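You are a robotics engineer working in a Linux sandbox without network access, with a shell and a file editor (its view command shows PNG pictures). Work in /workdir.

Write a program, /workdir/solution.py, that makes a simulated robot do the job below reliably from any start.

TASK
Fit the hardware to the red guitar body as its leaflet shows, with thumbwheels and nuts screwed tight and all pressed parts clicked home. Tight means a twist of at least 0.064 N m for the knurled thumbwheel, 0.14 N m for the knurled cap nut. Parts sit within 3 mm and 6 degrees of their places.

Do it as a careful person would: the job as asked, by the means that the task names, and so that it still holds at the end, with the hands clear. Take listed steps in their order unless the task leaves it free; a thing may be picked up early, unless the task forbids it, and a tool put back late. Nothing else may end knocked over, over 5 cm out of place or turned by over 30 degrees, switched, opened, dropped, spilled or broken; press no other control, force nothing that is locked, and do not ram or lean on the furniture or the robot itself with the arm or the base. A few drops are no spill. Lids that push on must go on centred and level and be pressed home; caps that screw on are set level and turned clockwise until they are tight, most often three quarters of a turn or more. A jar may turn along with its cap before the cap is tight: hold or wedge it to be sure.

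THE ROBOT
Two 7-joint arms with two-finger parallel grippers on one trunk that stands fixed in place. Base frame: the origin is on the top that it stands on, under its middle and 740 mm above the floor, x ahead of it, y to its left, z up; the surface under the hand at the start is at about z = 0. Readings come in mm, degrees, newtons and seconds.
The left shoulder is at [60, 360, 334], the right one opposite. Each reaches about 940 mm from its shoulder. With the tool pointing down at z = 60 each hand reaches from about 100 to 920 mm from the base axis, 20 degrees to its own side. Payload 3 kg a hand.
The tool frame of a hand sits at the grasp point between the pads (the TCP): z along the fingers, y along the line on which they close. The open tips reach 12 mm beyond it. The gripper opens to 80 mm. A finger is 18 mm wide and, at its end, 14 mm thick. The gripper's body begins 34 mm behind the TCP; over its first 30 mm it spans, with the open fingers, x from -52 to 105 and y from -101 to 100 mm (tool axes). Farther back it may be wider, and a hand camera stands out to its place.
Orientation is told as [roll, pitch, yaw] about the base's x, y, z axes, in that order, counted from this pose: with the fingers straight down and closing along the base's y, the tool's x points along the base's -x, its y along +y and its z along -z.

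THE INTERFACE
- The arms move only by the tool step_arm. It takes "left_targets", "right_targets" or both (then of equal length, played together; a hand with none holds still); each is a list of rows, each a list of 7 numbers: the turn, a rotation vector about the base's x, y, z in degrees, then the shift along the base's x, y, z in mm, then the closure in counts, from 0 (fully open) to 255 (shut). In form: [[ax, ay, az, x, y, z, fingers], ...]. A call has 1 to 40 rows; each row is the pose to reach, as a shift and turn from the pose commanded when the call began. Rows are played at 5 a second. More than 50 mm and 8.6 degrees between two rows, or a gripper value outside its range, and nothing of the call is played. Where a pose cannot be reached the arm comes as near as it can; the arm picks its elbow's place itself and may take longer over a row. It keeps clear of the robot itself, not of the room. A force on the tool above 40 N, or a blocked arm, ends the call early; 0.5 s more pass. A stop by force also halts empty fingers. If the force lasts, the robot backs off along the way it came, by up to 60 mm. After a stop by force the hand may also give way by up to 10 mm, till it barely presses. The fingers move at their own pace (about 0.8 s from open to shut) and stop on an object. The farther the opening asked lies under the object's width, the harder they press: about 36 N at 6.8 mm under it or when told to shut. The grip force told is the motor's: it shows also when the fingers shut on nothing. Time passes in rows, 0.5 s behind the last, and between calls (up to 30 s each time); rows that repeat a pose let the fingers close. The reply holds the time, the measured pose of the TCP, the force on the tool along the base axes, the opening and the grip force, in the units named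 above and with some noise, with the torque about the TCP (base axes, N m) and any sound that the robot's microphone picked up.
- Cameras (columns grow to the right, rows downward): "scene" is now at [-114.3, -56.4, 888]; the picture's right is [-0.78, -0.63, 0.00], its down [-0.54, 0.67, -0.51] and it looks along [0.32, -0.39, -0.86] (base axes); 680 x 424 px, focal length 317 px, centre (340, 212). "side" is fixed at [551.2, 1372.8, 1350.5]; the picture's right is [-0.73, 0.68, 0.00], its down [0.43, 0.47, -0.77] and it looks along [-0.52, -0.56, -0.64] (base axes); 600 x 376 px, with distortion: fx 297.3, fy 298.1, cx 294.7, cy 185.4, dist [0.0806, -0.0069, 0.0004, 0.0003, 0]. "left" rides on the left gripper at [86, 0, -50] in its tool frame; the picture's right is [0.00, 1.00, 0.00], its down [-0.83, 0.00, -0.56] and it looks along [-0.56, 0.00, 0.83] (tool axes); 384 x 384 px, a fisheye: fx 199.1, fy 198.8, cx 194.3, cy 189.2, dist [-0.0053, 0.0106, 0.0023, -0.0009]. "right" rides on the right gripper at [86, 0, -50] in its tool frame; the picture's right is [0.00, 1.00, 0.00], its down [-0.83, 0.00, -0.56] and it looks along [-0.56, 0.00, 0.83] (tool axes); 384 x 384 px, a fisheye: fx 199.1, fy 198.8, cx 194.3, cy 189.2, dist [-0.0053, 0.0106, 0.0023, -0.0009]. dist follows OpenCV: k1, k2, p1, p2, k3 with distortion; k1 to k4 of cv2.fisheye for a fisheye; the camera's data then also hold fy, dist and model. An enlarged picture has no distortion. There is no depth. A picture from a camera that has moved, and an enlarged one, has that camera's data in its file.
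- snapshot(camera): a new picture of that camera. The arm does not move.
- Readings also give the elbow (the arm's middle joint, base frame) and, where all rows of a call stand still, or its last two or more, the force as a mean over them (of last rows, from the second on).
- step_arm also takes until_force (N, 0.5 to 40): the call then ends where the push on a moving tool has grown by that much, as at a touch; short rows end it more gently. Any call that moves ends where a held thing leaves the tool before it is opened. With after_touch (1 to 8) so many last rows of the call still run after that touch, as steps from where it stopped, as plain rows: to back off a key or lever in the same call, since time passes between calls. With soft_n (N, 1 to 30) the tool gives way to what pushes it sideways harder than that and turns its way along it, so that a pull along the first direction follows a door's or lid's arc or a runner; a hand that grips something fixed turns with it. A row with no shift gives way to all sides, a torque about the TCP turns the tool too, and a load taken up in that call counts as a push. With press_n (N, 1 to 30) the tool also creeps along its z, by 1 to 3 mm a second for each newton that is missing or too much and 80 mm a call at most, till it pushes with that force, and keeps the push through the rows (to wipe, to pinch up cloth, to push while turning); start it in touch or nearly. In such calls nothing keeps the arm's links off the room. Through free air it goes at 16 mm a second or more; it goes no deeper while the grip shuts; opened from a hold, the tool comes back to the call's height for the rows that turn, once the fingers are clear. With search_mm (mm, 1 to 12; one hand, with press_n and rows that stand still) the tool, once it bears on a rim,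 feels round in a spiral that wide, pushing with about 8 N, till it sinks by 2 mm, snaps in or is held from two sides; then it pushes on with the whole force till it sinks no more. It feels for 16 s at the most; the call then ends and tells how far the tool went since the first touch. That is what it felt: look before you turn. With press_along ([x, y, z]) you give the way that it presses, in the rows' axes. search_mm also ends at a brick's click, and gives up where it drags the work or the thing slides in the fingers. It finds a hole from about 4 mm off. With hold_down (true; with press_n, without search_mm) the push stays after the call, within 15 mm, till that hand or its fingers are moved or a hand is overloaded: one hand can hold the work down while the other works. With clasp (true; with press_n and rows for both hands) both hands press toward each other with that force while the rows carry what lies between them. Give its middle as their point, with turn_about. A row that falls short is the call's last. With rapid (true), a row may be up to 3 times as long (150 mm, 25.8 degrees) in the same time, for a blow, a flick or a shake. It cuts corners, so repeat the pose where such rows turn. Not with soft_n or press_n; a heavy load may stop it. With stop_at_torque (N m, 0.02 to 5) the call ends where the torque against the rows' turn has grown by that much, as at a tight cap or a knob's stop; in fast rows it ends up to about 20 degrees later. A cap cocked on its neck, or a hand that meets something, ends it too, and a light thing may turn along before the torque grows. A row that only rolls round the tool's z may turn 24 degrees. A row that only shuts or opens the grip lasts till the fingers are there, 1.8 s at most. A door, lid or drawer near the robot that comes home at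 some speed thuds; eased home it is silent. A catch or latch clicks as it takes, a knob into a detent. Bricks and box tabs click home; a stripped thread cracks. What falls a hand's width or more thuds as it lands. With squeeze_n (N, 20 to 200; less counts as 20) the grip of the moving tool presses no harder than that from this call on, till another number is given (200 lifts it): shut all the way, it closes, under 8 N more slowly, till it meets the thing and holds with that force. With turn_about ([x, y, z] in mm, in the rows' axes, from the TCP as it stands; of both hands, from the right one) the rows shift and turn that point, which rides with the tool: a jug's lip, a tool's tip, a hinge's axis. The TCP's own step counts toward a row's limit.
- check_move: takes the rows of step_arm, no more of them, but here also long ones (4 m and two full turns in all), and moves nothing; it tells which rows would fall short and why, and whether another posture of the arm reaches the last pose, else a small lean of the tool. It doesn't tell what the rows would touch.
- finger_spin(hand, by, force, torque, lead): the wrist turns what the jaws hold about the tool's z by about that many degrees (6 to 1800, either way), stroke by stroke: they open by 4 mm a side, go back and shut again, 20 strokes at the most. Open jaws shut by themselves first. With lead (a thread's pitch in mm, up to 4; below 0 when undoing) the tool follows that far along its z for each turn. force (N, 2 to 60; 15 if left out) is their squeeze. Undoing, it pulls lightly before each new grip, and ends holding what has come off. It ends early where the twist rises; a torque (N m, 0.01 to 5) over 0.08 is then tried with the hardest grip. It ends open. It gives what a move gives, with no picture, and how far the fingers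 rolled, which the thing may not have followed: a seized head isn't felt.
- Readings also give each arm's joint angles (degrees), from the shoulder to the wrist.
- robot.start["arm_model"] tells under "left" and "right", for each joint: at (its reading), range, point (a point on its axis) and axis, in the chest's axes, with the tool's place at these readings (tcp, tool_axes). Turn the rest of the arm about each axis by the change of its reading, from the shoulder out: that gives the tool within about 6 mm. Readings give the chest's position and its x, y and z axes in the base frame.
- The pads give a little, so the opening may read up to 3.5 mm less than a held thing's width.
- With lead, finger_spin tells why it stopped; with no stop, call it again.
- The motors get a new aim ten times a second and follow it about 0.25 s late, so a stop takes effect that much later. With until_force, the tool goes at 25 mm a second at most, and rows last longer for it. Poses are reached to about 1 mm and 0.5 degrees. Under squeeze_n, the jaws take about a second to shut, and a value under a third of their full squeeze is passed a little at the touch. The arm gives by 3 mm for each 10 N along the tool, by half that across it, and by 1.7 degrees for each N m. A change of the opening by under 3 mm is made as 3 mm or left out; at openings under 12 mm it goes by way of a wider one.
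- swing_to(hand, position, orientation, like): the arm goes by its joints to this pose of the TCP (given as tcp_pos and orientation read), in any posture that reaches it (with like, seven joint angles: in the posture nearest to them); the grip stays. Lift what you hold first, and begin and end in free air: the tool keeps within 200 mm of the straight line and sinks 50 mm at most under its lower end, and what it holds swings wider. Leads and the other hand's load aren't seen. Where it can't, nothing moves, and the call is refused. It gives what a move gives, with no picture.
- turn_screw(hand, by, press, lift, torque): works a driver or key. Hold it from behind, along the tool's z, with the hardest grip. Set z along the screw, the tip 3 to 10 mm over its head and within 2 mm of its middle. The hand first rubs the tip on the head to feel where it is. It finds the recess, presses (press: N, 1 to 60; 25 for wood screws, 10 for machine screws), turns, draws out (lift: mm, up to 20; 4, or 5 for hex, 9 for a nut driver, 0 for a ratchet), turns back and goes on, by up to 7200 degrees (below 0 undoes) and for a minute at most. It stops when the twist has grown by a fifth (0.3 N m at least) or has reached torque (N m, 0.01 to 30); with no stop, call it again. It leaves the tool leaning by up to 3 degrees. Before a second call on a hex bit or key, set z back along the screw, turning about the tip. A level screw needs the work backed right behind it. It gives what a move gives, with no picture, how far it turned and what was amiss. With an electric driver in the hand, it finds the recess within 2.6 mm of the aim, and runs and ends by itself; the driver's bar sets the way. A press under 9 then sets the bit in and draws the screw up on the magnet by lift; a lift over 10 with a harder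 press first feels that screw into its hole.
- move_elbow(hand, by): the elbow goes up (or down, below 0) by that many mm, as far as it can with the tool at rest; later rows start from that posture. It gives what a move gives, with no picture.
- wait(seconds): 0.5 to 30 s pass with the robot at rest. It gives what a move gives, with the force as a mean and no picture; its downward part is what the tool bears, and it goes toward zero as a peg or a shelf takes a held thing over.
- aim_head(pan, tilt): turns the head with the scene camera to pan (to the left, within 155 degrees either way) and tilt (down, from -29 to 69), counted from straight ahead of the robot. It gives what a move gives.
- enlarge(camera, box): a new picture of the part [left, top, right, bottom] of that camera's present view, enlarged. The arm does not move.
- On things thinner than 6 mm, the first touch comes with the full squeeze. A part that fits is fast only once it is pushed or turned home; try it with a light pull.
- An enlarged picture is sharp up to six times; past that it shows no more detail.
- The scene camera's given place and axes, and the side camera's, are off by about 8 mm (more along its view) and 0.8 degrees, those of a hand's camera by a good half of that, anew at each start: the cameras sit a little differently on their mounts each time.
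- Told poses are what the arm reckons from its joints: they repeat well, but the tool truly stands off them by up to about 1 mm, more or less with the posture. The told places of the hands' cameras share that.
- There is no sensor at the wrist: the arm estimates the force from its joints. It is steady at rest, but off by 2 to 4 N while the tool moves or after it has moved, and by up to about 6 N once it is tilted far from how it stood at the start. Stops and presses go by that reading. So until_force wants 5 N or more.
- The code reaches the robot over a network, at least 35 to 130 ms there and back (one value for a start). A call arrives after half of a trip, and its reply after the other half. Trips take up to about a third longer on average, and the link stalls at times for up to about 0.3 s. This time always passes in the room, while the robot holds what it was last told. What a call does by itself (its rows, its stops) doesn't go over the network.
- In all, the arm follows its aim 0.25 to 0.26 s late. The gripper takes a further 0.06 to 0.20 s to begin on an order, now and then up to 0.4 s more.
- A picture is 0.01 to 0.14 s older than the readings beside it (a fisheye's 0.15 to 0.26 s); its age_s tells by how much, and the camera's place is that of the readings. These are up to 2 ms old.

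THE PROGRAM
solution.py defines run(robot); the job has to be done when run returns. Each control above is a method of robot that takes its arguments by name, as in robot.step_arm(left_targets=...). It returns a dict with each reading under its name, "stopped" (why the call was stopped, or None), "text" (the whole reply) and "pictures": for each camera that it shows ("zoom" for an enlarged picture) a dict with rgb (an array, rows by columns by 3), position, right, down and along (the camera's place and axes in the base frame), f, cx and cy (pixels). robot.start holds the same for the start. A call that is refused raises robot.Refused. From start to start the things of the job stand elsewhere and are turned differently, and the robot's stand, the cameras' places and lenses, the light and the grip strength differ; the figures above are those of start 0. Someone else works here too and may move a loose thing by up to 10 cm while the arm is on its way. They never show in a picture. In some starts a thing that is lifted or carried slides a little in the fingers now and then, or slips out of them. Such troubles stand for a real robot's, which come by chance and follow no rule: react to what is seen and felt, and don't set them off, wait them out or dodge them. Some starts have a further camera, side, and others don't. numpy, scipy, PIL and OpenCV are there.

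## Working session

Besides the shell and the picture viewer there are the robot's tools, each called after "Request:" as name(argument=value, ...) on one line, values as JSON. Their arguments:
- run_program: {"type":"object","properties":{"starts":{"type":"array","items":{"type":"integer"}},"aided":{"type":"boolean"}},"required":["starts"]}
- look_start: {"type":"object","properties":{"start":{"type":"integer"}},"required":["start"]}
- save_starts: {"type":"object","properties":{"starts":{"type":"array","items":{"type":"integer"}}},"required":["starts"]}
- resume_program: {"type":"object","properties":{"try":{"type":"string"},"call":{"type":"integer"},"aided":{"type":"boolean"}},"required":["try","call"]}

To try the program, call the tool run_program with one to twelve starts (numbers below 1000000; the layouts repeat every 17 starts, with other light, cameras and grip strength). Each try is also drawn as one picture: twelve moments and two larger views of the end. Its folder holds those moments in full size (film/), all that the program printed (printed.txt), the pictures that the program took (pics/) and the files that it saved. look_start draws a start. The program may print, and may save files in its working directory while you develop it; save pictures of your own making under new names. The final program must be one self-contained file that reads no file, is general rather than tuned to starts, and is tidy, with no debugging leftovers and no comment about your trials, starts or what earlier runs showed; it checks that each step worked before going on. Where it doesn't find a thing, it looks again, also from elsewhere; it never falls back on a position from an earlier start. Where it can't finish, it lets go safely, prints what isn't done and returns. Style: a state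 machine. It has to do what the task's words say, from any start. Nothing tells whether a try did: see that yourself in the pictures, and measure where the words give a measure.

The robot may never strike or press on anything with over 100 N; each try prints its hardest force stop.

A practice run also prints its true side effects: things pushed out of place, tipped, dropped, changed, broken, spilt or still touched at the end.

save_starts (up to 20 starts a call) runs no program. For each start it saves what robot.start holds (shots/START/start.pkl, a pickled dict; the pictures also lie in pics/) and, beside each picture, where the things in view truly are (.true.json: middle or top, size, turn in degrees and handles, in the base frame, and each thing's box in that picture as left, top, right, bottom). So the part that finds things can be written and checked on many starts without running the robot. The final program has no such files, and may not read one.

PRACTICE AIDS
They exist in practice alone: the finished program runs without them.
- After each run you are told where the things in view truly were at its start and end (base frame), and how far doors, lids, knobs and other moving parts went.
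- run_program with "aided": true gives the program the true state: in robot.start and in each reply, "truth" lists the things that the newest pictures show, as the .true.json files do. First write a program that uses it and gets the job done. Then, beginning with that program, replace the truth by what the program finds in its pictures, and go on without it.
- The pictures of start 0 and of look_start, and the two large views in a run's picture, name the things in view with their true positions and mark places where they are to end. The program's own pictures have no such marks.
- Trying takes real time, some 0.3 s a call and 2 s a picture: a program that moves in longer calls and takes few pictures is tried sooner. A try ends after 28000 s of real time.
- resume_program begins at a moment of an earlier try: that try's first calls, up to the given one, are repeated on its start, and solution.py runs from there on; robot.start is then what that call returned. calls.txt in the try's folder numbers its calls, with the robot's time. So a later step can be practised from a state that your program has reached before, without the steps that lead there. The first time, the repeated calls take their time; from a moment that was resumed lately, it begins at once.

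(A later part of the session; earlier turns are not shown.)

```bash
cd /workdir; ls -R runs/003_start0; cat runs/003_start0/calls.txt; python3 -c "
import json,pickle
for s in range(17):
    d=json.load(open(f'shots/{s}/pics/000_scene.true.json'))
    st=pickle.load(open(f'shots/{s}/start.pkl','rb'))
    print(s, st['left_tcp_pos'], st['right_tcp_pos'], st.get('head pan, tilt'), st['chest position'], list(st['pictures']), st['pictures']['scene']['position'], st['pictures']['scene']['rgb'].shape,st['pictures']['left']['rgb'].shape, st['pictures']['left'].get('model'))
    print('   ', '; '.join('%s %d,%d,%d y%d'%(t['name'],*t['centre'],t['yaw']) for t in d['things']))
"
```

```text
runs/003_start0:
calls.txt
film
film.png
pics
printed.txt
solution.py

runs/003_start0/film:
00_0s.png
01_0s.png
02_0s.png
03_0s.png
04_0s.png
05_0s.png
06_1s.png
07_1s.png
08_1s.png
09_1s.png
10_1s.png
11_1s.png

runs/003_start0/pics:
000_left.json
000_left.png
000_right.json
000_right.png
000_scene.json
000_scene.png
000_side.json
000_side.png
001_zoom.json
001_zoom.png
002_zoom.json
002_zoom.png
003_zoom.json
003_zoom.png
004_zoom.json
004_zoom.png
005_zoom.json
005_zoom.png
1 0.1 s enlarge
2 0.3 s enlarge
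3 0.4 s enlarge
4 0.6 s enlarge
5 0.7 s enlarge
0 [480.6, -64.4, 362.5] [69.1, -779.3, 321.7] [-51.0, 59.6] [-0.0, -0.1, 334.1] ['scene', 'right', 'left', 'side'] [-114.3  -56.4  888. ] (424, 680, 3) (384, 384, 3) fisheye
    gold pickup 143,-46,10 y72; black pickup 213,-177,10 y136; preamp battery 189,-374,9 y98; guitar bridge 194,-528,8 y47; gold tailpiece 151,-675,7 y139; cream pickup ring 408,-82,18 y-81; cream pickup ring 421,-164,18 y-81; white pickguard 509,-106,16 y-81; four-pot control panel 287,-892,15 y169; black control knob 226,-633,9 y-38; black control knob 291,-691,9 y130; black control knob 517,-830,9 y-83; toggle switch 410,-766,19 y-3; orange switch cap 466,-819,31 y-91; gold output jack 233,-723,13 y173; knurled thumbwheel 295,-751,4 y135
1 [555.6, -76.3, 360.7] [69.2, -779.7, 293.7] [-37.7, 58.6] [0.2, -0.1, 333.9] ['scene', 'right', 'left', 'side'] [-101.7  -45.1  889.3] (424, 680, 3) (384, 384, 3) fisheye
    gold pickup 273,-34,10 y69; black pickup 673,-174,10 y-65; preamp battery 281,-281,9 y80; guitar bridge 184,-698,8 y25; gold tailpiece 159,-587,7 y-161; cream pickup ring 396,-162,18 y-90; cream pickup ring 396,-246,18 y-90; white pickguard 492,-202,16 y-90; four-pot control panel 205,-794,15 y-179; black control knob 588,-792,9 y40; black control knob 586,-746,9 y-173; black control knob 295,-696,9 y13; black control knob 457,-881,9 y-78; toggle switch 384,-730,26 y162; gold output jack 662,-736,13 y-30; knurled cap nut 383,-39,8 y90
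2 [555.7, -68.4, 294.5] [357.7, -470.6, 267.7] [-13.7, 63.2] [-0.2, -0.0, 333.9] ['scene', 'right', 'left', 'side'] [-94.4 -16.  883.5] (424, 680, 3) (384, 384, 3) fisheye
    gold pickup 203,67,10 y9; black pickup 144,-94,10 y173; preamp battery 132,50,9 y-137; guitar bridge 115,-474,8 y150; gold tailpiece 304,-390,7 y97; cream pickup ring 387,212,18 y-88; cream pickup ring 389,128,18 y-88; white pickguard 484,175,16 y-88; four-pot control panel 321,-540,15 y-178; black control knob 221,-304,9 y152; black control knob 565,-516,9 y-4; black control knob 505,-306,9 y44; black control knob 556,-463,9 y38; toggle switch 115,-248,19 y-108; orange switch cap 492,-489,31 y-77; gold output jack 256,-444,13 y-15
3 [562.5, -80.9, 339.5] [66.5, -667.9, 326.7] None [0.1, 0.1, 333.9] ['scene', 'right', 'left', 'side'] [ 286.  2298.2 1000.3] (424, 680, 3) (384, 384, 3) fisheye
    gold pickup 246,20,10 y-166; black pickup 201,-203,10 y-35; preamp battery 184,-397,9 y-84; guitar bridge 266,-704,8 y-83; gold tailpiece 156,-602,7 y-12; cream pickup ring 363,16,18 y-77; cream pickup ring 382,-66,18 y-77; white pickguard 466,-2,16 y-77; four-pot control panel 320,-760,15 y0; black control knob 549,-700,9 y-26; black control knob 343,-806,9 y12; toggle switch 532,-632,19 y19; gold output jack 361,-605,13 y59; knurled thumbwheel 408,-629,4 y-126; knurled cap nut 437,-179,8 y83; knurled cap nut 572,1,8 y77
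4 [541.7, -45.1, 333.1] [69.3, -779.2, 275.2] [-49.1, 58.3] [-0.2, -0.1, 333.8] ['scene', 'right', 'left', 'side'] [-111.5  -56.   889.6] (424, 680, 3) (384, 384, 3) fisheye
    gold pickup 45,-220,10 y-35; black pickup 147,-233,10 y-7; preamp battery 312,6,9 y164; guitar bridge 367,-692,8 y179; gold tailpiece 216,-760,7 y-99; cream pickup ring 343,-102,18 y-75; cream pickup ring 366,-183,18 y-75; white pickguard 446,-115,16 y-75; four-pot control panel 192,-823,15 y180; black control knob 454,-406,9 y51; black control knob 363,-829,9 y-87; black control knob 492,-721,9 y-35; black control knob 323,-707,9 y-7; toggle switch 108,-518,19 y127; gold output jack 224,-663,13 y-100; knurled thumbwheel 65,-589,4 y-127
5 [595.5, -8.8, 305.8] [395.3, -551.7, 330.7] [-27.0, 63.4] [0.1, -0.1, 333.9] ['scene', 'right', 'left', 'side'] [-99.9 -30.6 883.4] (424, 680, 3) (384, 384, 3) fisheye
    gold pickup 153,92,10 y-156; black pickup 403,199,10 y-14; preamp battery 177,-64,9 y112; guitar bridge 213,-434,8 y180; gold tailpiece 186,-603,7 y102; cream pickup ring 345,48,18 y-99; cream pickup ring 332,-35,18 y-99; white pickguard 434,-7,16 y-99; four-pot control panel 298,-666,15 y5; black control knob 505,-578,9 y64; black control knob 255,-477,9 y-66; black control knob 346,-564,9 y-165; black control knob 313,-519,9 y-145; toggle switch 599,-600,19 y-151; gold output jack 537,-682,13 y-108; knurled thumbwheel 521,-536,4 y100
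6 [644.6, -20.9, 307.8] [327.1, -460.4, 330.1] [-31.0, 60.7] [-0.1, 0.1, 334.1] ['scene', 'right', 'left', 'side'] [-99.2 -36.7 886.6] (424, 680, 3) (384, 384, 3) fisheye
    gold pickup 160,-240,10 y12; black pickup 106,-115,10 y-39; preamp battery 180,88,9 y-23; guitar bridge 237,-523,8 y146; gold tailpiece 670,-636,7 y-20; cream pickup ring 435,95,18 y-80; cream pickup ring 449,12,18 y-80; white pickguard 536,72,16 y-80; four-pot control panel 80,-591,15 y171; black control knob 511,-666,9 y134; black control knob 442,-501,9 y-86; black control knob 656,-528,9 y133; black control knob 403,-581,9 y-104; toggle switch 315,-593,19 y61; gold output jack 306,-682,13 y164; knurled thumbwheel 370,-523,4 y-133
7 [589.5, -33.1, 290.5] [157.2, -652.9, 332.5] [-47.7, 62.1] [-0.1, 0.2, 333.8] ['scene', 'right', 'left', 'side'] [-113.5  -51.2  884.9] (424, 680, 3) (384, 384, 3) fisheye
    gold pickup 192,50,10 y-114; black pickup 166,-208,10 y-50; preamp battery 306,-136,9 y23; guitar bridge 197,-422,8 y-22; gold tailpiece 126,-620,7 y-163; cream pickup ring 446,28,18 y-110; cream pickup ring 417,-51,18 y-110; white pickguard 523,-42,16 y-110; four-pot control panel 315,-748,15 y3; black control knob 327,-582,9 y-94; black control knob 463,-575,9 y75; toggle switch 678,-762,19 y127; gold output jack 367,-644,13 y-80; knurled thumbwheel 184,-776,4 y-46; knurled cap nut 635,2,8 y4; knurled cap nut 509,-165,8 y38
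8 [561.0, -88.4, 339.5] [369.9, -560.6, 303.8] [-24.5, 61.4] [-0.0, 0.0, 334.0] ['scene', 'right', 'left', 'side'] [-95.5 -29.4 884.4] (424, 680, 3) (384, 384, 3) fisheye
    gold pickup 233,151,10 y17; black pickup 143,86,10 y-49; preamp battery 183,-48,9 y81; guitar bridge 360,-530,8 y-175; gold tailpiece 194,-227,7 y-123; cream pickup ring 401,97,18 y-121; cream pickup ring 357,25,18 y-121; white pickguard 462,13,16 y-121; four-pot control panel 203,-631,15 y52; black control knob 142,-458,9 y-11; black control knob 504,-477,9 y-42; black control knob 242,-471,9 y-40; black control knob 674,-535,9 y-49; toggle switch 524,-266,19 y132; orange switch cap 422,-608,31 y-90; gold output jack 661,-666,13 y-95
9 [583.1, -88.1, 272.6] [157.2, -652.2, 367.2] [-35.9, 63.2] [-0.1, 0.1, 334.0] ['scene', 'right', 'left', 'side'] [-105.3  -39.7  883.5] (424, 680, 3) (384, 384, 3) fisheye
    gold pickup 188,61,10 y-107; black pickup 98,-106,10 y-132; preamp battery 611,-16,9 y-142; guitar bridge 279,-632,8 y-95; gold tailpiece 285,-690,7 y-90; cream pickup ring 385,-8,18 y-90; cream pickup ring 385,-92,18 y-90; white pickguard 481,-48,16 y-90; four-pot control panel 283,-762,15 y22; black control knob 147,-542,9 y2; black control knob 581,-643,9 y132; black control knob 541,-637,9 y-91; black control knob 511,-587,9 y18; toggle switch 197,-584,19 y-97; gold output jack 507,-751,13 y160; knurled thumbwheel 231,-310,4 y169
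10 [565.5, -47.5, 307.0] [398.9, -487.6, 371.5] [-21.5, 64.9] [0.0, 0.3, 333.9] ['scene', 'right', 'left', 'side'] [-99.4 -24.  881.5] (424, 680, 3) (384, 384, 3) fisheye
    gold pickup 112,189,10 y87; black pickup 153,22,10 y-112; preamp battery 425,-86,9 y-102; guitar bridge 189,-396,8 y27; gold tailpiece 210,-244,7 y51; cream pickup ring 380,129,18 y-109; cream pickup ring 353,49,18 y-109; white pickguard 458,61,16 y-109; four-pot control panel 238,-659,15 y1; black control knob 579,-536,9 y-90; black control knob 250,-474,9 y-105; black control knob 514,-461,9 y-99; black control knob 191,-607,9 y40; toggle switch 525,-594,19 y11; gold output jack 367,-589,13 y-81; knurled thumbwheel 122,-551,4 y64
11 [656.3, 13.5, 349.6] [407.1, -383.6, 362.6] [-11.5, 62.8] [0.1, -0.2, 333.9] ['scene', 'right', 'left', 'side'] [-93.2 -13.5 884.1] (424, 680, 3) (384, 384, 3) fisheye
    gold pickup 417,357,10 y179; black pickup 159,250,10 y-73; preamp battery 217,-4,9 y-106; guitar bridge 187,-94,8 y-89; gold tailpiece 100,-187,7 y46; cream pickup ring 334,241,18 y-92; cream pickup ring 331,157,18 y-92; white pickguard 428,198,16 y-92; four-pot control panel 312,-403,15 y171; black control knob 526,-262,9 y43; black control knob 514,-52,9 y-101; black control knob 230,-483,9 y-132; black control knob 410,-313,9 y-47; toggle switch 320,-328,19 y20; orange switch cap 483,-467,31 y-83; gold output jack 568,-399,13 y58
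12 [542.6, -17.4, 320.5] [347.4, -391.2, 359.7] [-0.9, 65.8] [-0.1, -0.0, 334.0] ['scene', 'right', 'left', 'side'] [-96.   -1.1 880.6] (424, 680, 3) (384, 384, 3) fisheye
    gold pickup 177,110,10 y75; black pickup 174,-62,10 y64; preamp battery 66,230,9 y-46; guitar bridge 146,-237,8 y-53; gold tailpiece 566,-405,7 y-77; cream pickup ring 362,333,18 y-105; cream pickup ring 340,252,18 y-105; white pickguard 444,269,16 y-105; four-pot control panel 337,-489,15 y0; black control knob 517,62,9 y-172; black control knob 328,-282,9 y144; black control knob 582,-324,9 y-53; black control knob 547,-472,9 y43; toggle switch 207,-337,19 y114; orange switch cap 422,-422,31 y-93; gold output jack 493,-317,13 y-120
13 [554.4, -77.4, 314.4] [68.8, -779.8, 288.6] [-37.7, 59.4] [0.1, 0.1, 333.9] ['scene', 'right', 'left', 'side'] [-102.5  -44.5  888.3] (424, 680, 3) (384, 384, 3) fisheye
    gold pickup 266,-86,10 y67; black pickup 226,-176,10 y-2; preamp battery 344,-276,9 y-51; guitar bridge 142,-544,8 y-34; gold tailpiece 197,-780,7 y-101; cream pickup ring 466,-86,18 y-83; cream pickup ring 477,-169,18 y-83; white pickguard 566,-114,16 y-83; four-pot control panel 215,-874,15 y176; black control knob 301,-708,9 y-147; black control knob 614,-730,9 y-30; black control knob 562,-825,9 y-117; black control knob 410,-751,9 y-109; toggle switch 361,-723,19 y101; gold output jack 623,-781,13 y134; knurled thumbwheel 76,-685,4 y123
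14 [550.7, -100.9, 309.9] [66.7, -667.8, 368.1] [-36.1, 61.5] [0.0, -0.1, 333.8] ['scene', 'right', 'left', 'side'] [-103.6  -41.2  885.6] (424, 680, 3) (384, 384, 3) fisheye
    gold pickup 165,-236,10 y-48; black pickup 191,-56,10 y169; preamp battery 254,-17,9 y95; guitar bridge 158,-463,8 y-23; gold tailpiece 117,-577,7 y156; cream pickup ring 407,-16,18 y-97; cream pickup ring 397,-100,18 y-97; white pickguard 497,-67,16 y-97; four-pot control panel 229,-766,15 y163; black control knob 522,-382,9 y37; black control knob 284,-605,9 y-29; black control knob 214,-679,9 y126; toggle switch 438,-783,19 y-113; gold output jack 469,-644,13 y-167; knurled thumbwheel 212,-572,4 y-37; knurled cap nut 312,15,8 y38
15 [591.6, -85.9, 317.7] [157.3, -652.2, 368.6] None [-0.1, 0.0, 334.1] ['scene', 'right', 'left', 'side'] [-2374.1  2007.6  1286.3] (424, 680, 3) (384, 384, 3) fisheye
    gold pickup 221,4,10 y-28; black pickup 165,-194,10 y-134; preamp battery 194,-324,9 y125; guitar bridge 555,-659,8 y0; gold tailpiece 61,-586,7 y-81; cream pickup ring 387,1,18 y-72; cream pickup ring 412,-79,18 y-72; white pickguard 490,-8,16 y-72; four-pot control panel 320,-760,15 y0; black control knob 270,-570,9 y-73; black control knob 502,-563,9 y-22; toggle switch 370,-644,19 y-22; gold output jack 694,-738,13 y-94; knurled thumbwheel 540,-745,4 y-11; knurled cap nut 504,-177,8 y-144; knurled thumbwheel 403,-812,4 y104
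16 [574.9, -111.0, 351.7] [69.2, -779.9, 374.2] None [0.1, -0.1, 334.2] ['scene', 'right', 'left', 'side'] [ 494.8 2016.6 1119.1] (424, 680, 3) (384, 384, 3) fisheye
    gold pickup 126,-90,10 y-89; black pickup 209,-410,10 y169; preamp battery 231,-263,9 y40; guitar bridge 126,-589,8 y-69; gold tailpiece 156,-778,7 y51; cream pickup ring 385,-108,18 y-90; cream pickup ring 385,-192,18 y-90; white pickguard 481,-148,16 y-90; four-pot control panel 320,-860,15 y0; black control knob 565,-814,9 y-150; black control knob 355,-740,9 y-60; toggle switch 221,-693,19 y-133; orange switch cap 508,-782,31 y-87; gold output jack 262,-808,13 y-151; knurled thumbwheel 316,-915,4 y164; knurled cap nut 552,-109,8 y179
```

View /workdir/pics/m0.png

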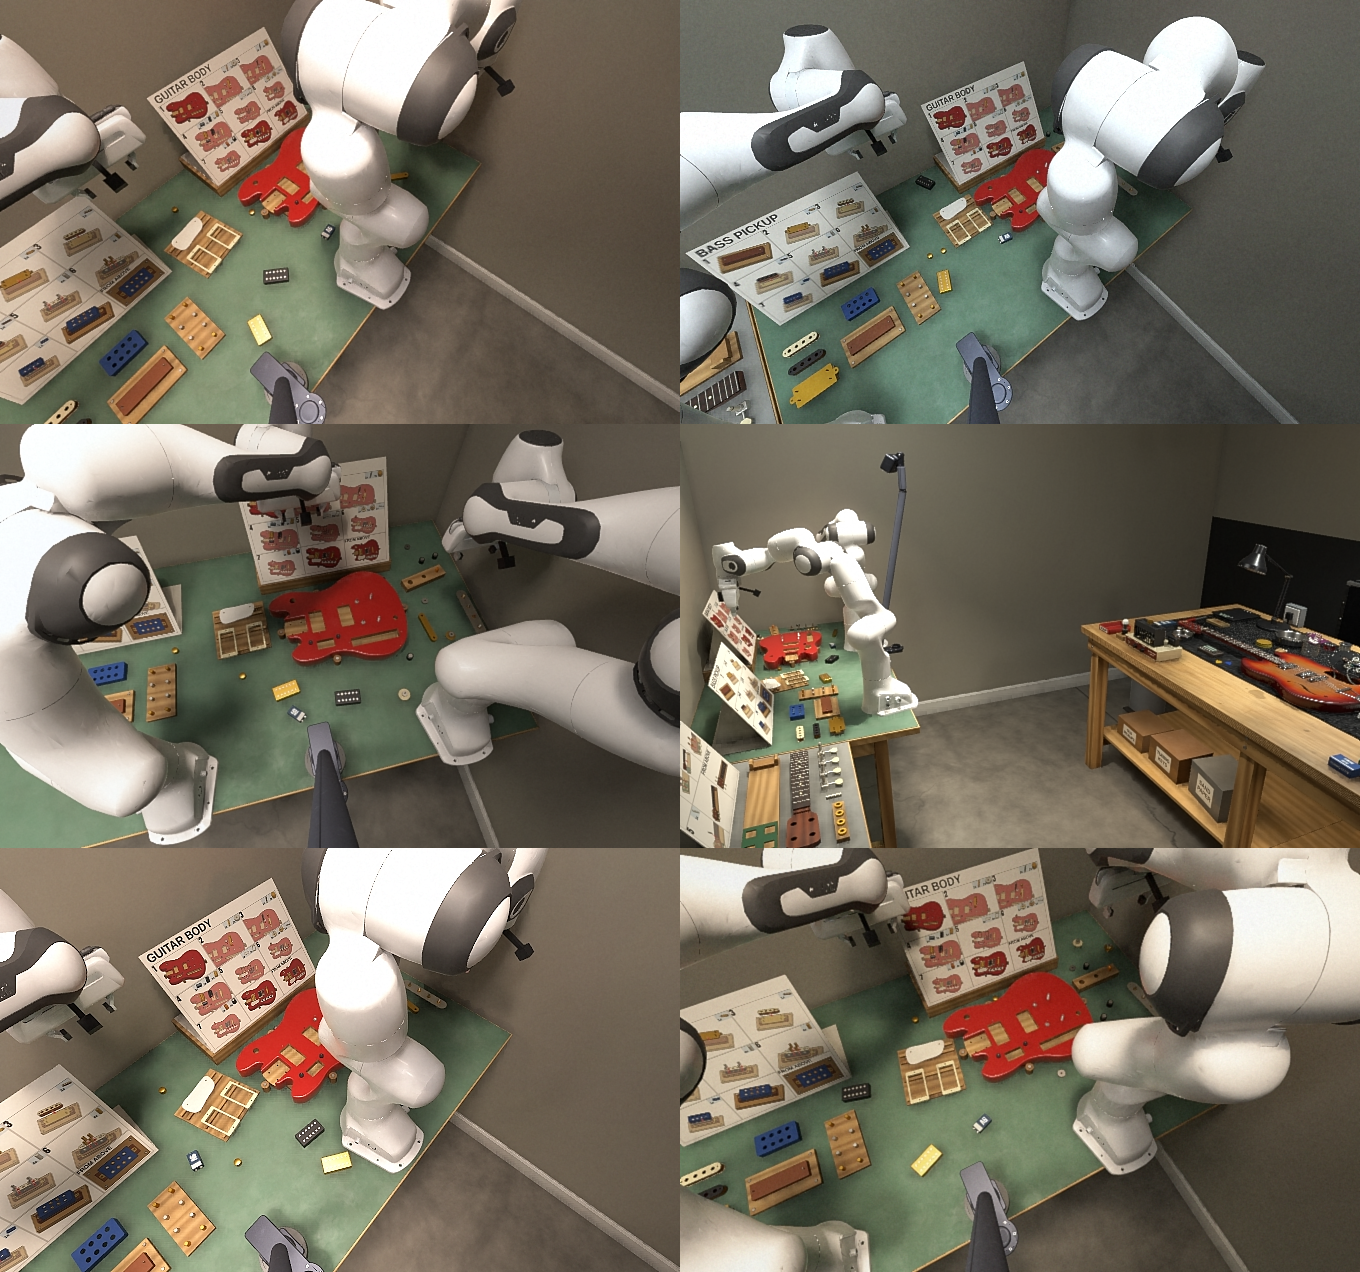

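View /workdir/runs/003_start0/film.png

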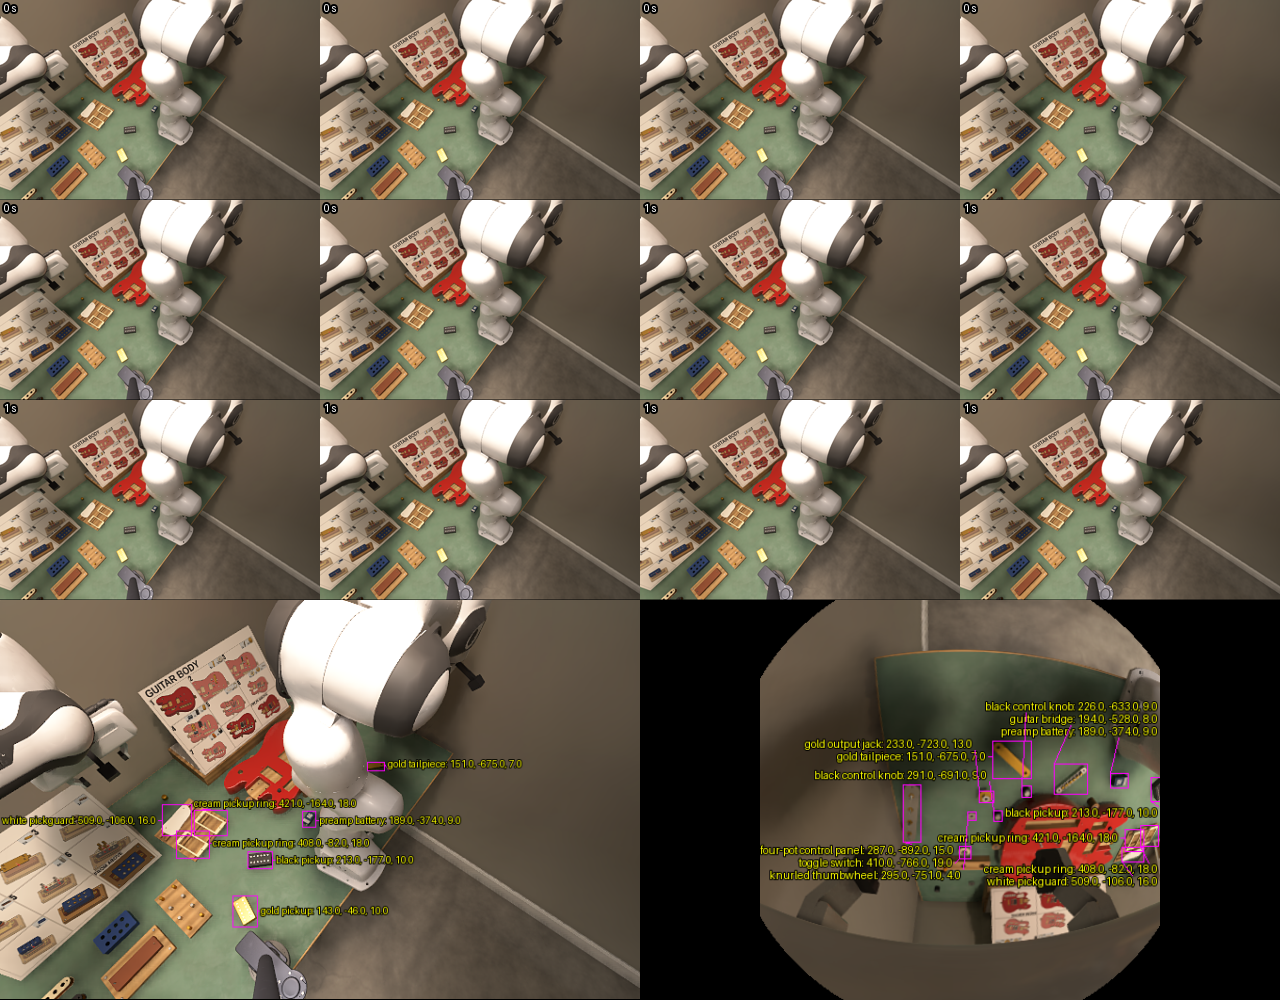

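View /workdir/runs/003_start0/pics/001_zoom.png

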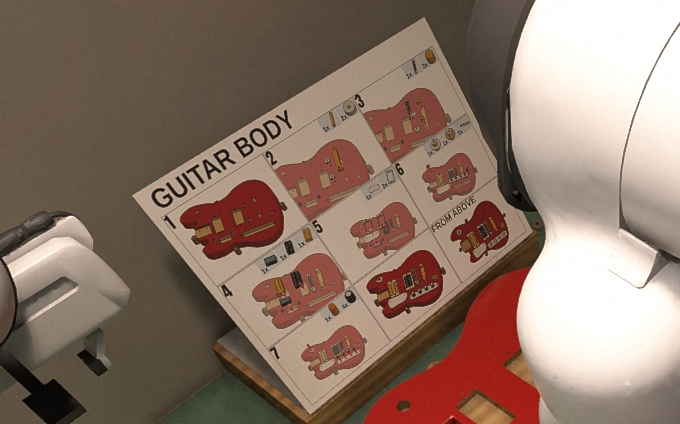

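```bash
cd /workdir; cat runs/003_start0/pics/00[12]_zoom.json; echo; cat runs/003_start0/printed.txt; python3 -c "
import cv2
for i in range(1,6): print(cv2.imread(f'runs/003_start0/pics/00{i}_zoom.png').shape)"
```

```text
{"position": [-114.4, -56.3, 888.0], "right": [-0.7767, -0.6298, 0.0], "down": [-0.543, 0.6697, -0.5066], "along": [0.3191, -0.3935, -0.8622], "f": 790.4, "cx": 614.4, "cy": 478.9, "age_s": 0.029}{"position": [-114.4, -56.3, 888.0], "right": [-0.7767, -0.6298, 0.0], "down": [-0.543, 0.6697, -0.5066], "along": [0.3191, -0.3935, -0.8622], "f": 1493.0, "cx": 1070.2, "cy": 716.1, "age_s": 0.02}
2.49 times; it has an f, cx and cy of its own
['Refused', '__class__', '__delattr__', '__dict__', '__dir__', '__doc__', '__eq__', '__firstlineno__', '__format__', '__ge__', '__getattr__', '__getattribute__', '__getstate__', '__gt__', '__hash__', '__init__', '__init_subclass__', '__le__', '__lt__', '__module__', '__ne__', '__new__', '__reduce__', '__reduce_ex__', '__repr__', '__setattr__', '__sizeof__', '__static_attributes__', '__str__', '__subclasshook__', '__weakref__', '_answer', '_n', 'start']
(424, 680, 3)
(424, 680, 3)
(424, 680, 3)
(424, 680, 3)
(424, 680, 3)
```

```bash
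cd /workdir; cat > solution.py <<'E'
import numpy as np, cv2
def run(robot):
    rows=[[0,0,0,-10*i,30*i,5*i,0] for i in range(1,13)]
    r=robot.step_arm(left_targets=rows); print(r['text']); print(r.keys(), r['pictures'].keys())
    r=robot.snapshot(camera='scene'); print(r['text'])
    for j in range(3):
        for i in range(3):
            x=243+i*48+j*3; y=[55,92,124][j]-i*5
            robot.enlarge(camera='scene',box=[x-5,y-8,x+55,y+42])
    robot.enlarge(camera='scene',box=[255,140,420,250])
    robot.enlarge(camera='scene',box=[380,100,500,250])
E
```

```text
(no output)
```

Request:
run_program(starts=[2])

```text
start 2: the program ran to its end; ended at 5 s after 13 calls; force stops 0; side effects: none; picture: runs/004_start2/film.png
truly, at the start (base frame, mm): gold pickup middle [203.0, 67.0, 10.0], turned 9.0 degrees; black pickup middle [144.0, -94.0, 10.0], turned 173.0 degrees; preamp battery middle [132.0, 50.0, 9.0], turned -137.0 degrees; guitar bridge middle [115.0, -474.0, 8.0], turned 150.0 degrees; gold tailpiece middle [304.0, -390.0, 7.0], turned 97.0 degrees; cream pickup ring middle [387.0, 212.0, 18.0], turned -88.0 degrees; cream pickup ring middle [389.0, 128.0, 18.0], turned -88.0 degrees; white pickguard middle [484.0, 175.0, 16.0], turned -88.0 degrees; four-pot control panel middle [321.0, -540.0, 15.0], turned -178.0 degrees; black control knob middle [221.0, -304.0, 9.0], turned 152.0 degrees; black control knob middle [565.0, -516.0, 9.0], turned -4.0 degrees; black control knob middle [505.0, -306.0, 9.0], turned 44.0 degrees; black control knob middle [556.0, -463.0, 9.0], turned 38.0 degrees; toggle switch middle [115.0, -248.0, 19.0], turned -108.0 degrees; orange switch cap middle [492.0, -489.0, 31.0],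 turned -77.0 degrees; gold output jack middle [256.0, -444.0, 13.0], turned -15.0 degrees
truly, at the end (base frame, mm): gold pickup middle [203.0, 67.0, 10.0], turned 9.0 degrees; black pickup middle [144.0, -94.0, 10.0], turned 173.0 degrees; preamp battery middle [132.0, 50.0, 9.0], turned -137.0 degrees; guitar bridge middle [115.0, -474.0, 8.0], turned 150.0 degrees; gold tailpiece middle [304.0, -390.0, 7.0], turned 97.0 degrees; cream pickup ring middle [387.0, 212.0, 18.0], turned -88.0 degrees; cream pickup ring middle [389.0, 128.0, 18.0], turned -88.0 degrees; white pickguard middle [484.0, 175.0, 16.0], turned -88.0 degrees; four-pot control panel middle [321.0, -540.0, 15.0], turned -178.0 degrees; black control knob middle [221.0, -304.0, 9.0], turned 152.0 degrees; black control knob middle [565.0, -516.0, 9.0], turned -4.0 degrees; black control knob middle [505.0, -306.0, 9.0], turned 44.0 degrees; black control knob middle [556.0, -463.0, 9.0], turned 38.0 degrees; toggle switch middle [115.0, -248.0, 19.0], turned -108.0 degrees; orange switch cap middle [492.0, -489.0, 31.0], turned -77.0 degrees; gold output jack middle [256.0, -444.0, 13.0], turned -15.0 degrees
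clock: 3.0
left_tcp_pos: [435.5, 292.1, 354.4]
left_orientation: [-0.2, 0.0, 0.0]
left_ft_force: [0.2, -1.1, 0.2]
left_wrist_torque: [0.16, -0.2, -0.05]
left_finger_gap: 79.9
left_grip_force: 0.1
left_joint angles: [22.4, -31.2, -11.0, 145.4, -6.1, 65.3, 15.5]
left_elbow: [-21.1, 409.8, 645.9]
right_tcp_pos: [357.7, -470.6, 267.6]
right_orientation: [0.0, 0.0, 0.0]
right_ft_force: [0.1, 0.3, -0.3]
right_wrist_torque: [-0.09, 0.0, -0.04]
right_finger_gap: 79.9
right_grip_force: 0.0
right_joint angles: [2.9, -41.0, -24.6, 163.4, -19.1, 56.5, -5.3]
right_elbow: [-89.0, -401.9, 621.9]
left joints allow a turn about the tool's z of: [270.0, -160.0]
chest position: [-0.2, -0.0, 333.9]
chest axes: [[1.0, 0.0001, 0.0], [-0.0001, 1.0, 0.0], [0.0, 0.0, 1.0]]
head pan, tilt: [-13.7, 63.2]
dict_keys(['stopped', 'text', 'clock', 'left_tcp_pos', 'left_orientation', 'left_ft_force', 'left_wrist_torque', 'left_finger_gap', 'left_grip_force', 'left_joint angles', 'left_elbow', 'right_tcp_pos', 'right_orientation', 'right_ft_force', 'right_wrist_torque', 'right_finger_gap', 'right_grip_force', 'right_joint angles', 'right_elbow', "left joints allow a turn about the tool's z of", 'chest position', 'chest axes', 'head pan, tilt', 'pictures']) dict_keys([])
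taken
```

```bash
cd /workdir; ls runs/004_start2/pics | grep png; python3 -c "
import cv2,glob,numpy as np
f=sorted(glob.glob('runs/004_start2/pics/*zoom.png'))
ims=[cv2.imread(x) for x in f]
cv2.imwrite('pics/l1.png',np.vstack([np.hstack(ims[0:2]),np.hstack(ims[2:4])]))
cv2.imwrite('pics/l2.png',np.vstack([np.hstack(ims[4:6]),np.hstack(ims[6:8])]))
cv2.imwrite('pics/l3.png',np.vstack([np.hstack(ims[8:10]),np.hstack([ims[10],ims[10]*0])]))
"
```

```text
000_left.png
000_right.png
000_scene.png
000_side.png
002_scene.png
003_zoom.png
004_zoom.png
005_zoom.png
006_zoom.png
007_zoom.png
008_zoom.png
009_zoom.png
010_zoom.png
011_zoom.png
012_zoom.png
013_zoom.png
```

View /workdir/pics/l1.png

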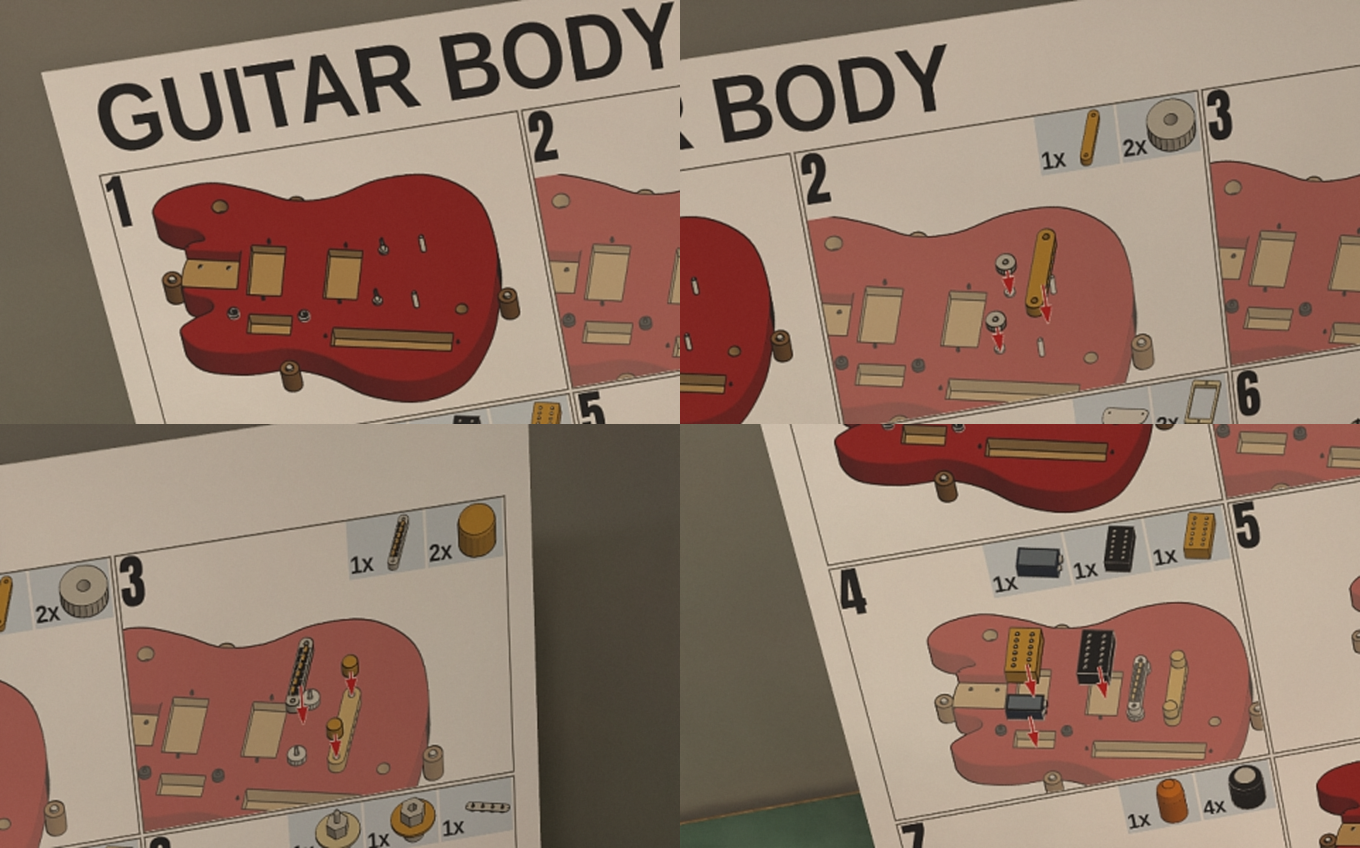

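View /workdir/pics/l2.png

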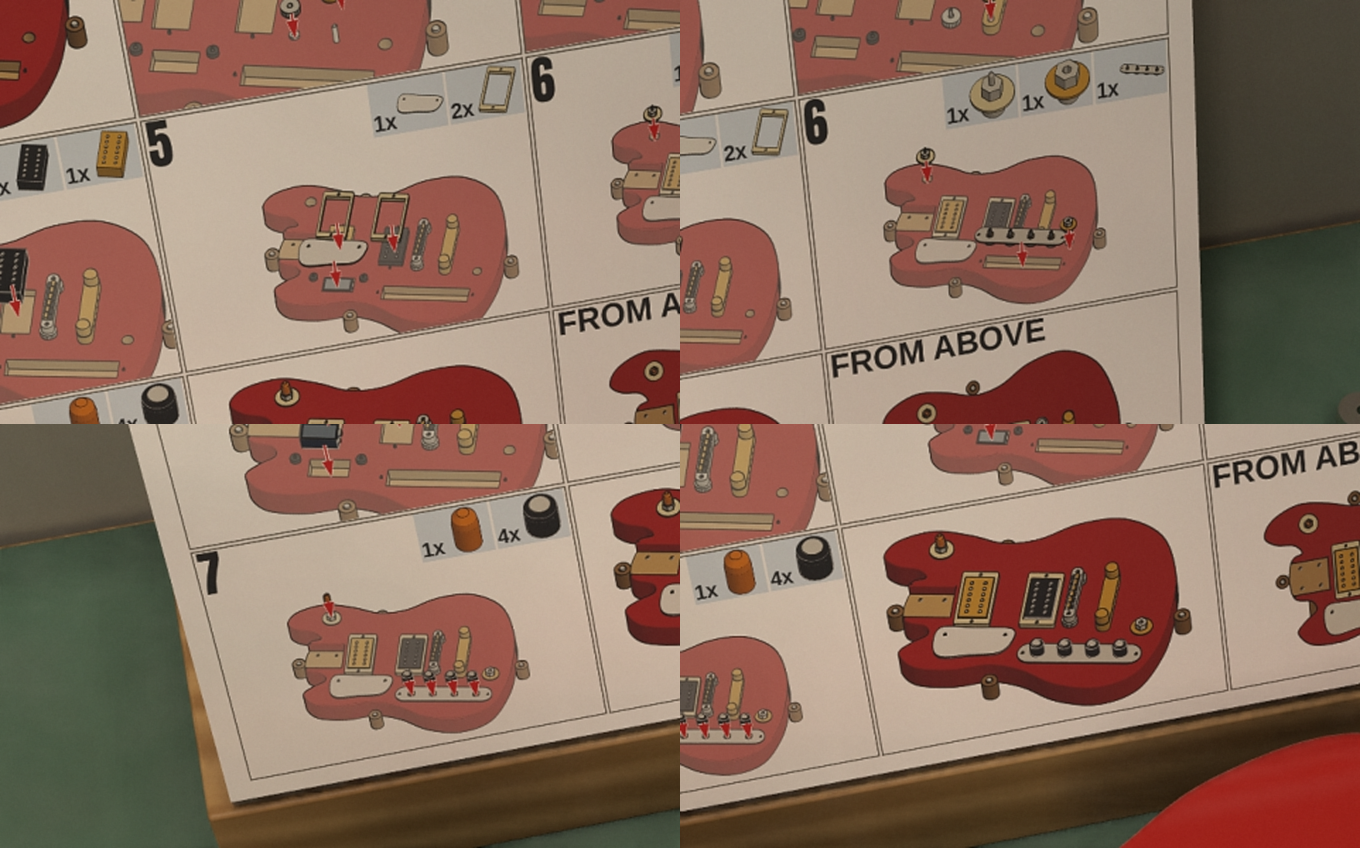

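View /workdir/pics/l3.png

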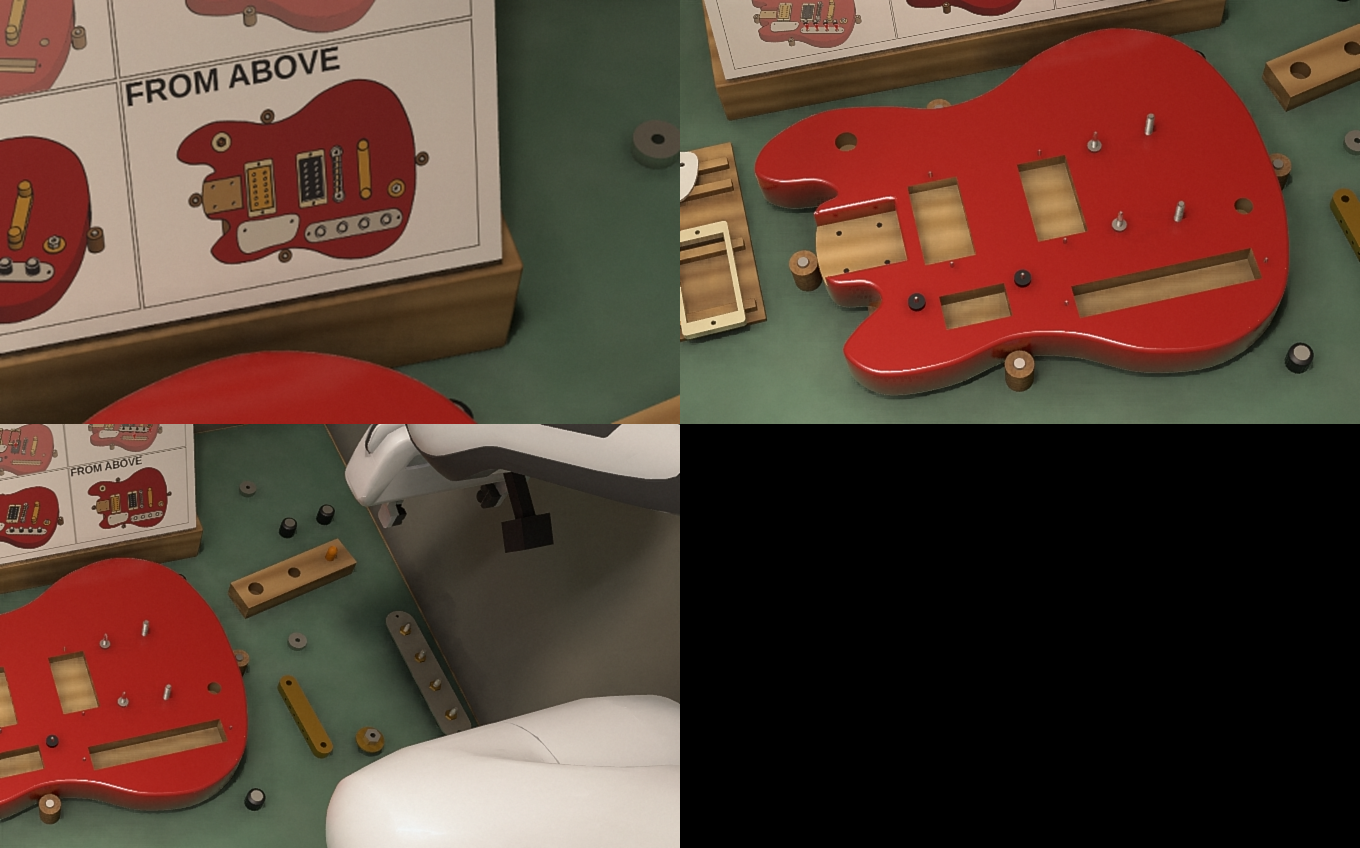

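```bash
mkdir -p /workdir/dev; cd /workdir; cat > dev/x.py <<'E'
import numpy as np, cv2, time
from scipy.spatial.transform import Rotation as Rot
R0=np.diag([-1.,1,-1])
def rpy(r,p,y): return Rot.from_euler('xyz',[r,p,y],degrees=True).as_matrix()@R0
class X:
    def __init__(s,robot):
        s.r=robot; s.st=robot.start; s.grip={'left':0,'right':0}
    def upd(s,r):
        if 'right_tcp_pos' in r: s.st=r
        return r
    def pose(s,h): return np.array(s.st[h+'_tcp_pos'],float), rpy(*s.st[h+'_orientation'])
    def rows(s,h,way,step=40,ang=8):
        p0,Ra=s.pose(h); p,R=p0,Ra; out=[]
        for q,Q in way:
            q=np.array(q,float); Q=R if Q is None else Q
            rv=Rot.from_matrix(Q@R.T).as_rotvec()
            n=int(max(1,np.ceil(np.linalg.norm(q-p)/step),np.ceil(np.degrees(np.linalg.norm(rv))/ang)))
            for i in range(1,n+1):
                Ri=Rot.from_rotvec(rv*i/n).as_matrix()@R
                out.append([*np.degrees(Rot.from_matrix(Ri@Ra.T).as_rotvec()).tolist(),*(p+(q-p)*i/n-p0).tolist(),s.grip[h]])
            p,R=q,Q
        return out
    def go(s,h,p,R=None,step=40,**k):
        while True:
            rows=s.rows(h,[(p,R)],step)
            r=s.upd(s.r.step_arm(**{h+'_targets':rows[:40]},**k))
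            if r['stopped']: print('STOPPED',r['stopped']); break
            if len(rows)<=40: break
        return r
    def zoom(s,h,P,half):
        pic=s.campose(h); u=project(pic,np.array([P],float))[0]
        return s.r.enlarge(camera=h,box=[int(u[0]-half),int(u[1]-half),int(u[0]+half),int(u[1]+half)])
    def campose(s,h):
        p,R=s.pose(h); c=dict(s.r.start['pictures'][h])
        c['position']=p+R@[86,0,-50]; c['right']=R@[0,1,0]; c['down']=R@[-.827,0,-.562]; c['along']=R@[-.562,0,.827]
        return c
def project(c,P):
    Q=(P-c['position'])@np.array([c['right'],c['down'],c['along']]).T
    if c.get('model')=='fisheye':
        r=np.hypot(Q[:,0],Q[:,1])+1e-9; t=np.arctan2(r,Q[:,2]); k=c['dist']
        d=t*(1+k[0]*t**2+k[1]*t**4+k[2]*t**6+k[3]*t**8)
        return np.c_[c['f']*d*Q[:,0]/r+c['cx'],c['fy']*d*Q[:,1]/r+c['cy']]
    return np.c_[c['f']*Q[:,0]/Q[:,2]+c['cx'],c.get('fy',c['f'])*Q[:,1]/Q[:,2]+c['cy']]
E
cat > solution.py <<'E'
import sys,os,time
sys.path.insert(0,'/workdir/dev')
from x import *
def run(robot):
    print(os.getcwd(), os.cpu_count())
    x=X(robot)
    t=time.time()
    x.go('left',[435,292,354]); print('t',time.time()-t)
    x.go('right',[430,-130,250],rpy(0,0,0)); print('t',time.time()-t)
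    r=robot.snapshot(camera='right'); print('t',time.time()-t, r.keys())
    for box in ([92,0,292,200],[0,0,384,384],[160,30,224,94],[0,100,100,200],[130,50,260,100]):
        r=robot.enlarge(camera='right',box=box); print(r['text'],{k:(v if k!='rgb' else v.shape) for k,v in r['pictures']['zoom'].items()}); print('t',time.time()-t)
    print(r.keys())
    print(robot.check_move(right_targets=[[0,0,0,-250,-230,0,0],[0,0,0,-250,-230,-230,0]]))
    print(robot.check_move(right_targets=[[0,0,0,-300,-120,0,0],[0,0,0,-315,-118,-230,0]]))
    print(robot.check_move(right_targets=[[0,0,0,0,500,-230,0],[0,0,0,0,700,-230,0]]))
    print('t',time.time()-t)
E
```

```text
(no output)
```

Request:
run_program(starts=[2])

```text
start 2: the program ran to its end; ended at 8 s after 11 calls; force stops 0; side effects: none; picture: runs/005_start2/film.png
truly, at the start (base frame, mm): gold pickup middle [203.0, 67.0, 10.0], turned 9.0 degrees; black pickup middle [144.0, -94.0, 10.0], turned 173.0 degrees; preamp battery middle [132.0, 50.0, 9.0], turned -137.0 degrees; guitar bridge middle [115.0, -474.0, 8.0], turned 150.0 degrees; gold tailpiece middle [304.0, -390.0, 7.0], turned 97.0 degrees; cream pickup ring middle [387.0, 212.0, 18.0], turned -88.0 degrees; cream pickup ring middle [389.0, 128.0, 18.0], turned -88.0 degrees; white pickguard middle [484.0, 175.0, 16.0], turned -88.0 degrees; four-pot control panel middle [321.0, -540.0, 15.0], turned -178.0 degrees; black control knob middle [221.0, -304.0, 9.0], turned 152.0 degrees; black control knob middle [565.0, -516.0, 9.0], turned -4.0 degrees; black control knob middle [505.0, -306.0, 9.0], turned 44.0 degrees; black control knob middle [556.0, -463.0, 9.0], turned 38.0 degrees; toggle switch middle [115.0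, -248.0, 19.0], turned -108.0 degrees; orange switch cap middle [492.0, -489.0, 31.0], turned -77.0 degrees; gold output jack middle [256.0, -444.0, 13.0], turned -15.0 degrees
truly, at the end (base frame, mm): gold pickup middle [203.0, 67.0, 10.0], turned 9.0 degrees; black pickup middle [144.0, -94.0, 10.0], turned 173.0 degrees; preamp battery middle [132.0, 50.0, 9.0], turned -137.0 degrees; guitar bridge middle [115.0, -474.0, 8.0], turned 150.0 degrees; gold tailpiece middle [304.0, -390.0, 7.0], turned 97.0 degrees; cream pickup ring middle [387.0, 212.0, 18.0], turned -88.0 degrees; cream pickup ring middle [389.0, 128.0, 18.0], turned -88.0 degrees; white pickguard middle [484.0, 175.0, 16.0], turned -88.0 degrees; four-pot control panel middle [321.0, -540.0, 15.0], turned -178.0 degrees; black control knob middle [221.0, -304.0, 9.0], turned 152.0 degrees; black control knob middle [565.0, -516.0, 9.0], turned -4.0 degrees; black control knob middle [556.0, -463.0, 9.0], turned 38.0 degrees; toggle switch middle [115.0, -248.0, 19.0], turned -108.0 degrees; orange switch cap middle [492.0, -489.0, 31.0], turned -77.0 degrees; gold output jack middle [256.0, -444.0, 13.0], turned -15.0 degrees; knurled thumbwheel middle [399.0, -418.0, 4.0], turned 13.0 degrees
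6, -130.8,  300.9]), 'right': array([0.0015, 1.    , 0.0027]), 'down': array([ 0.8269, -0.0028,  0.5624]), 'along': array([ 0.5624,  0.0014, -0.8269]), 'f': 89.5, 'cx': 191.8, 'cy': 191.8, 'age_s': 0.248, 'rgb': (384, 384, 3)}
t 6.458105087280273
3.68 times; it has an f, cx and cy of its own {'position': array([ 343.6, -130.8,  300.9]), 'right': array([0.0015, 1.    , 0.0027]), 'down': array([ 0.8269, -0.0028,  0.5623]), 'along': array([ 0.5623,  0.0014, -0.8269]), 'f': 733.0, 'cx': 202.9, 'cy': 764.5, 'age_s': 0.244, 'rgb': (384, 384, 3)}
t 7.06010890007019
1.72 times; it has an f, cx and cy of its own {'position': array([ 343.6, -130.8,  300.9]), 'right': array([0.0015, 1.    , 0.0026]), 'down': array([ 0.827 , -0.0027,  0.5623]), 'along': array([ 0.5623,  0.0013, -0.827 ]), 'f': 341.8, 'cx': 559.4, 'cy': 306.5, 'age_s': 0.231, 'rgb': (384, 384, 3)}
t 7.574049949645996
2.35 times; it has an f, cx and cy of its own {'position': array([ 343.6, -130.8,  300.9]), 'right': array([0.0015, 1.    , 0.0026]), 'down': array([ 0.827 , -0.0027,  0.5623]), 'along': array([ 0.5623,  0.0013, -0.827 ]), 'f': 467.0, 'cx': 189.5, 'cy': 510.5, 'age_s': 0.228, 'rgb': (384, 384, 3)}
t 8.252098321914673
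dict_keys(['stopped', 'text', '2.35 times; it has an f, cx and cy of its own', 'pictures'])
{'stopped': None, 'text': 'right hand would fall short: row 1, 2 (row 1: joint 2, 4 at its end (1 is at the shoulder); short by 114.0 mm and 0.0 degrees; no clear posture reaches the last pose from here)', 'right hand would fall short': 'row 1, 2 (row 1: joint 2, 4 at its end (1 is at the shoulder); short by 114.0 mm and 0.0 degrees; no clear posture reaches the last pose from here)', 'pictures': {}}
{'stopped': None, 'text': 'right hand would fall short: row 1, 2 (row 1: joint 2, 4 at its end (1 is at the shoulder); short by 99.0 mm and 0.0 degrees; no clear posture reaches the last pose from here)', 'right hand would fall short': 'row 1, 2 (row 1: joint 2, 4 at its end (1 is at the shoulder); short by 99.0 mm and 0.0 degrees; no clear posture reaches the last pose from here)', 'pictures': {}}
{'stopped': None, 'text': 'right hand would fall short: row 1, 2 (row 1: the arm would meet the other arm; short by 231.0 mm and 0.0 degrees; no clear posture reaches the last pose from here)', 'right hand would fall short': 'row 1, 2 (row 1: the arm would meet the other arm; short by 231.0 mm and 0.0 degrees; no clear posture reaches the last pose from here)', 'pictures': {}}
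t 9.94699239730835
```

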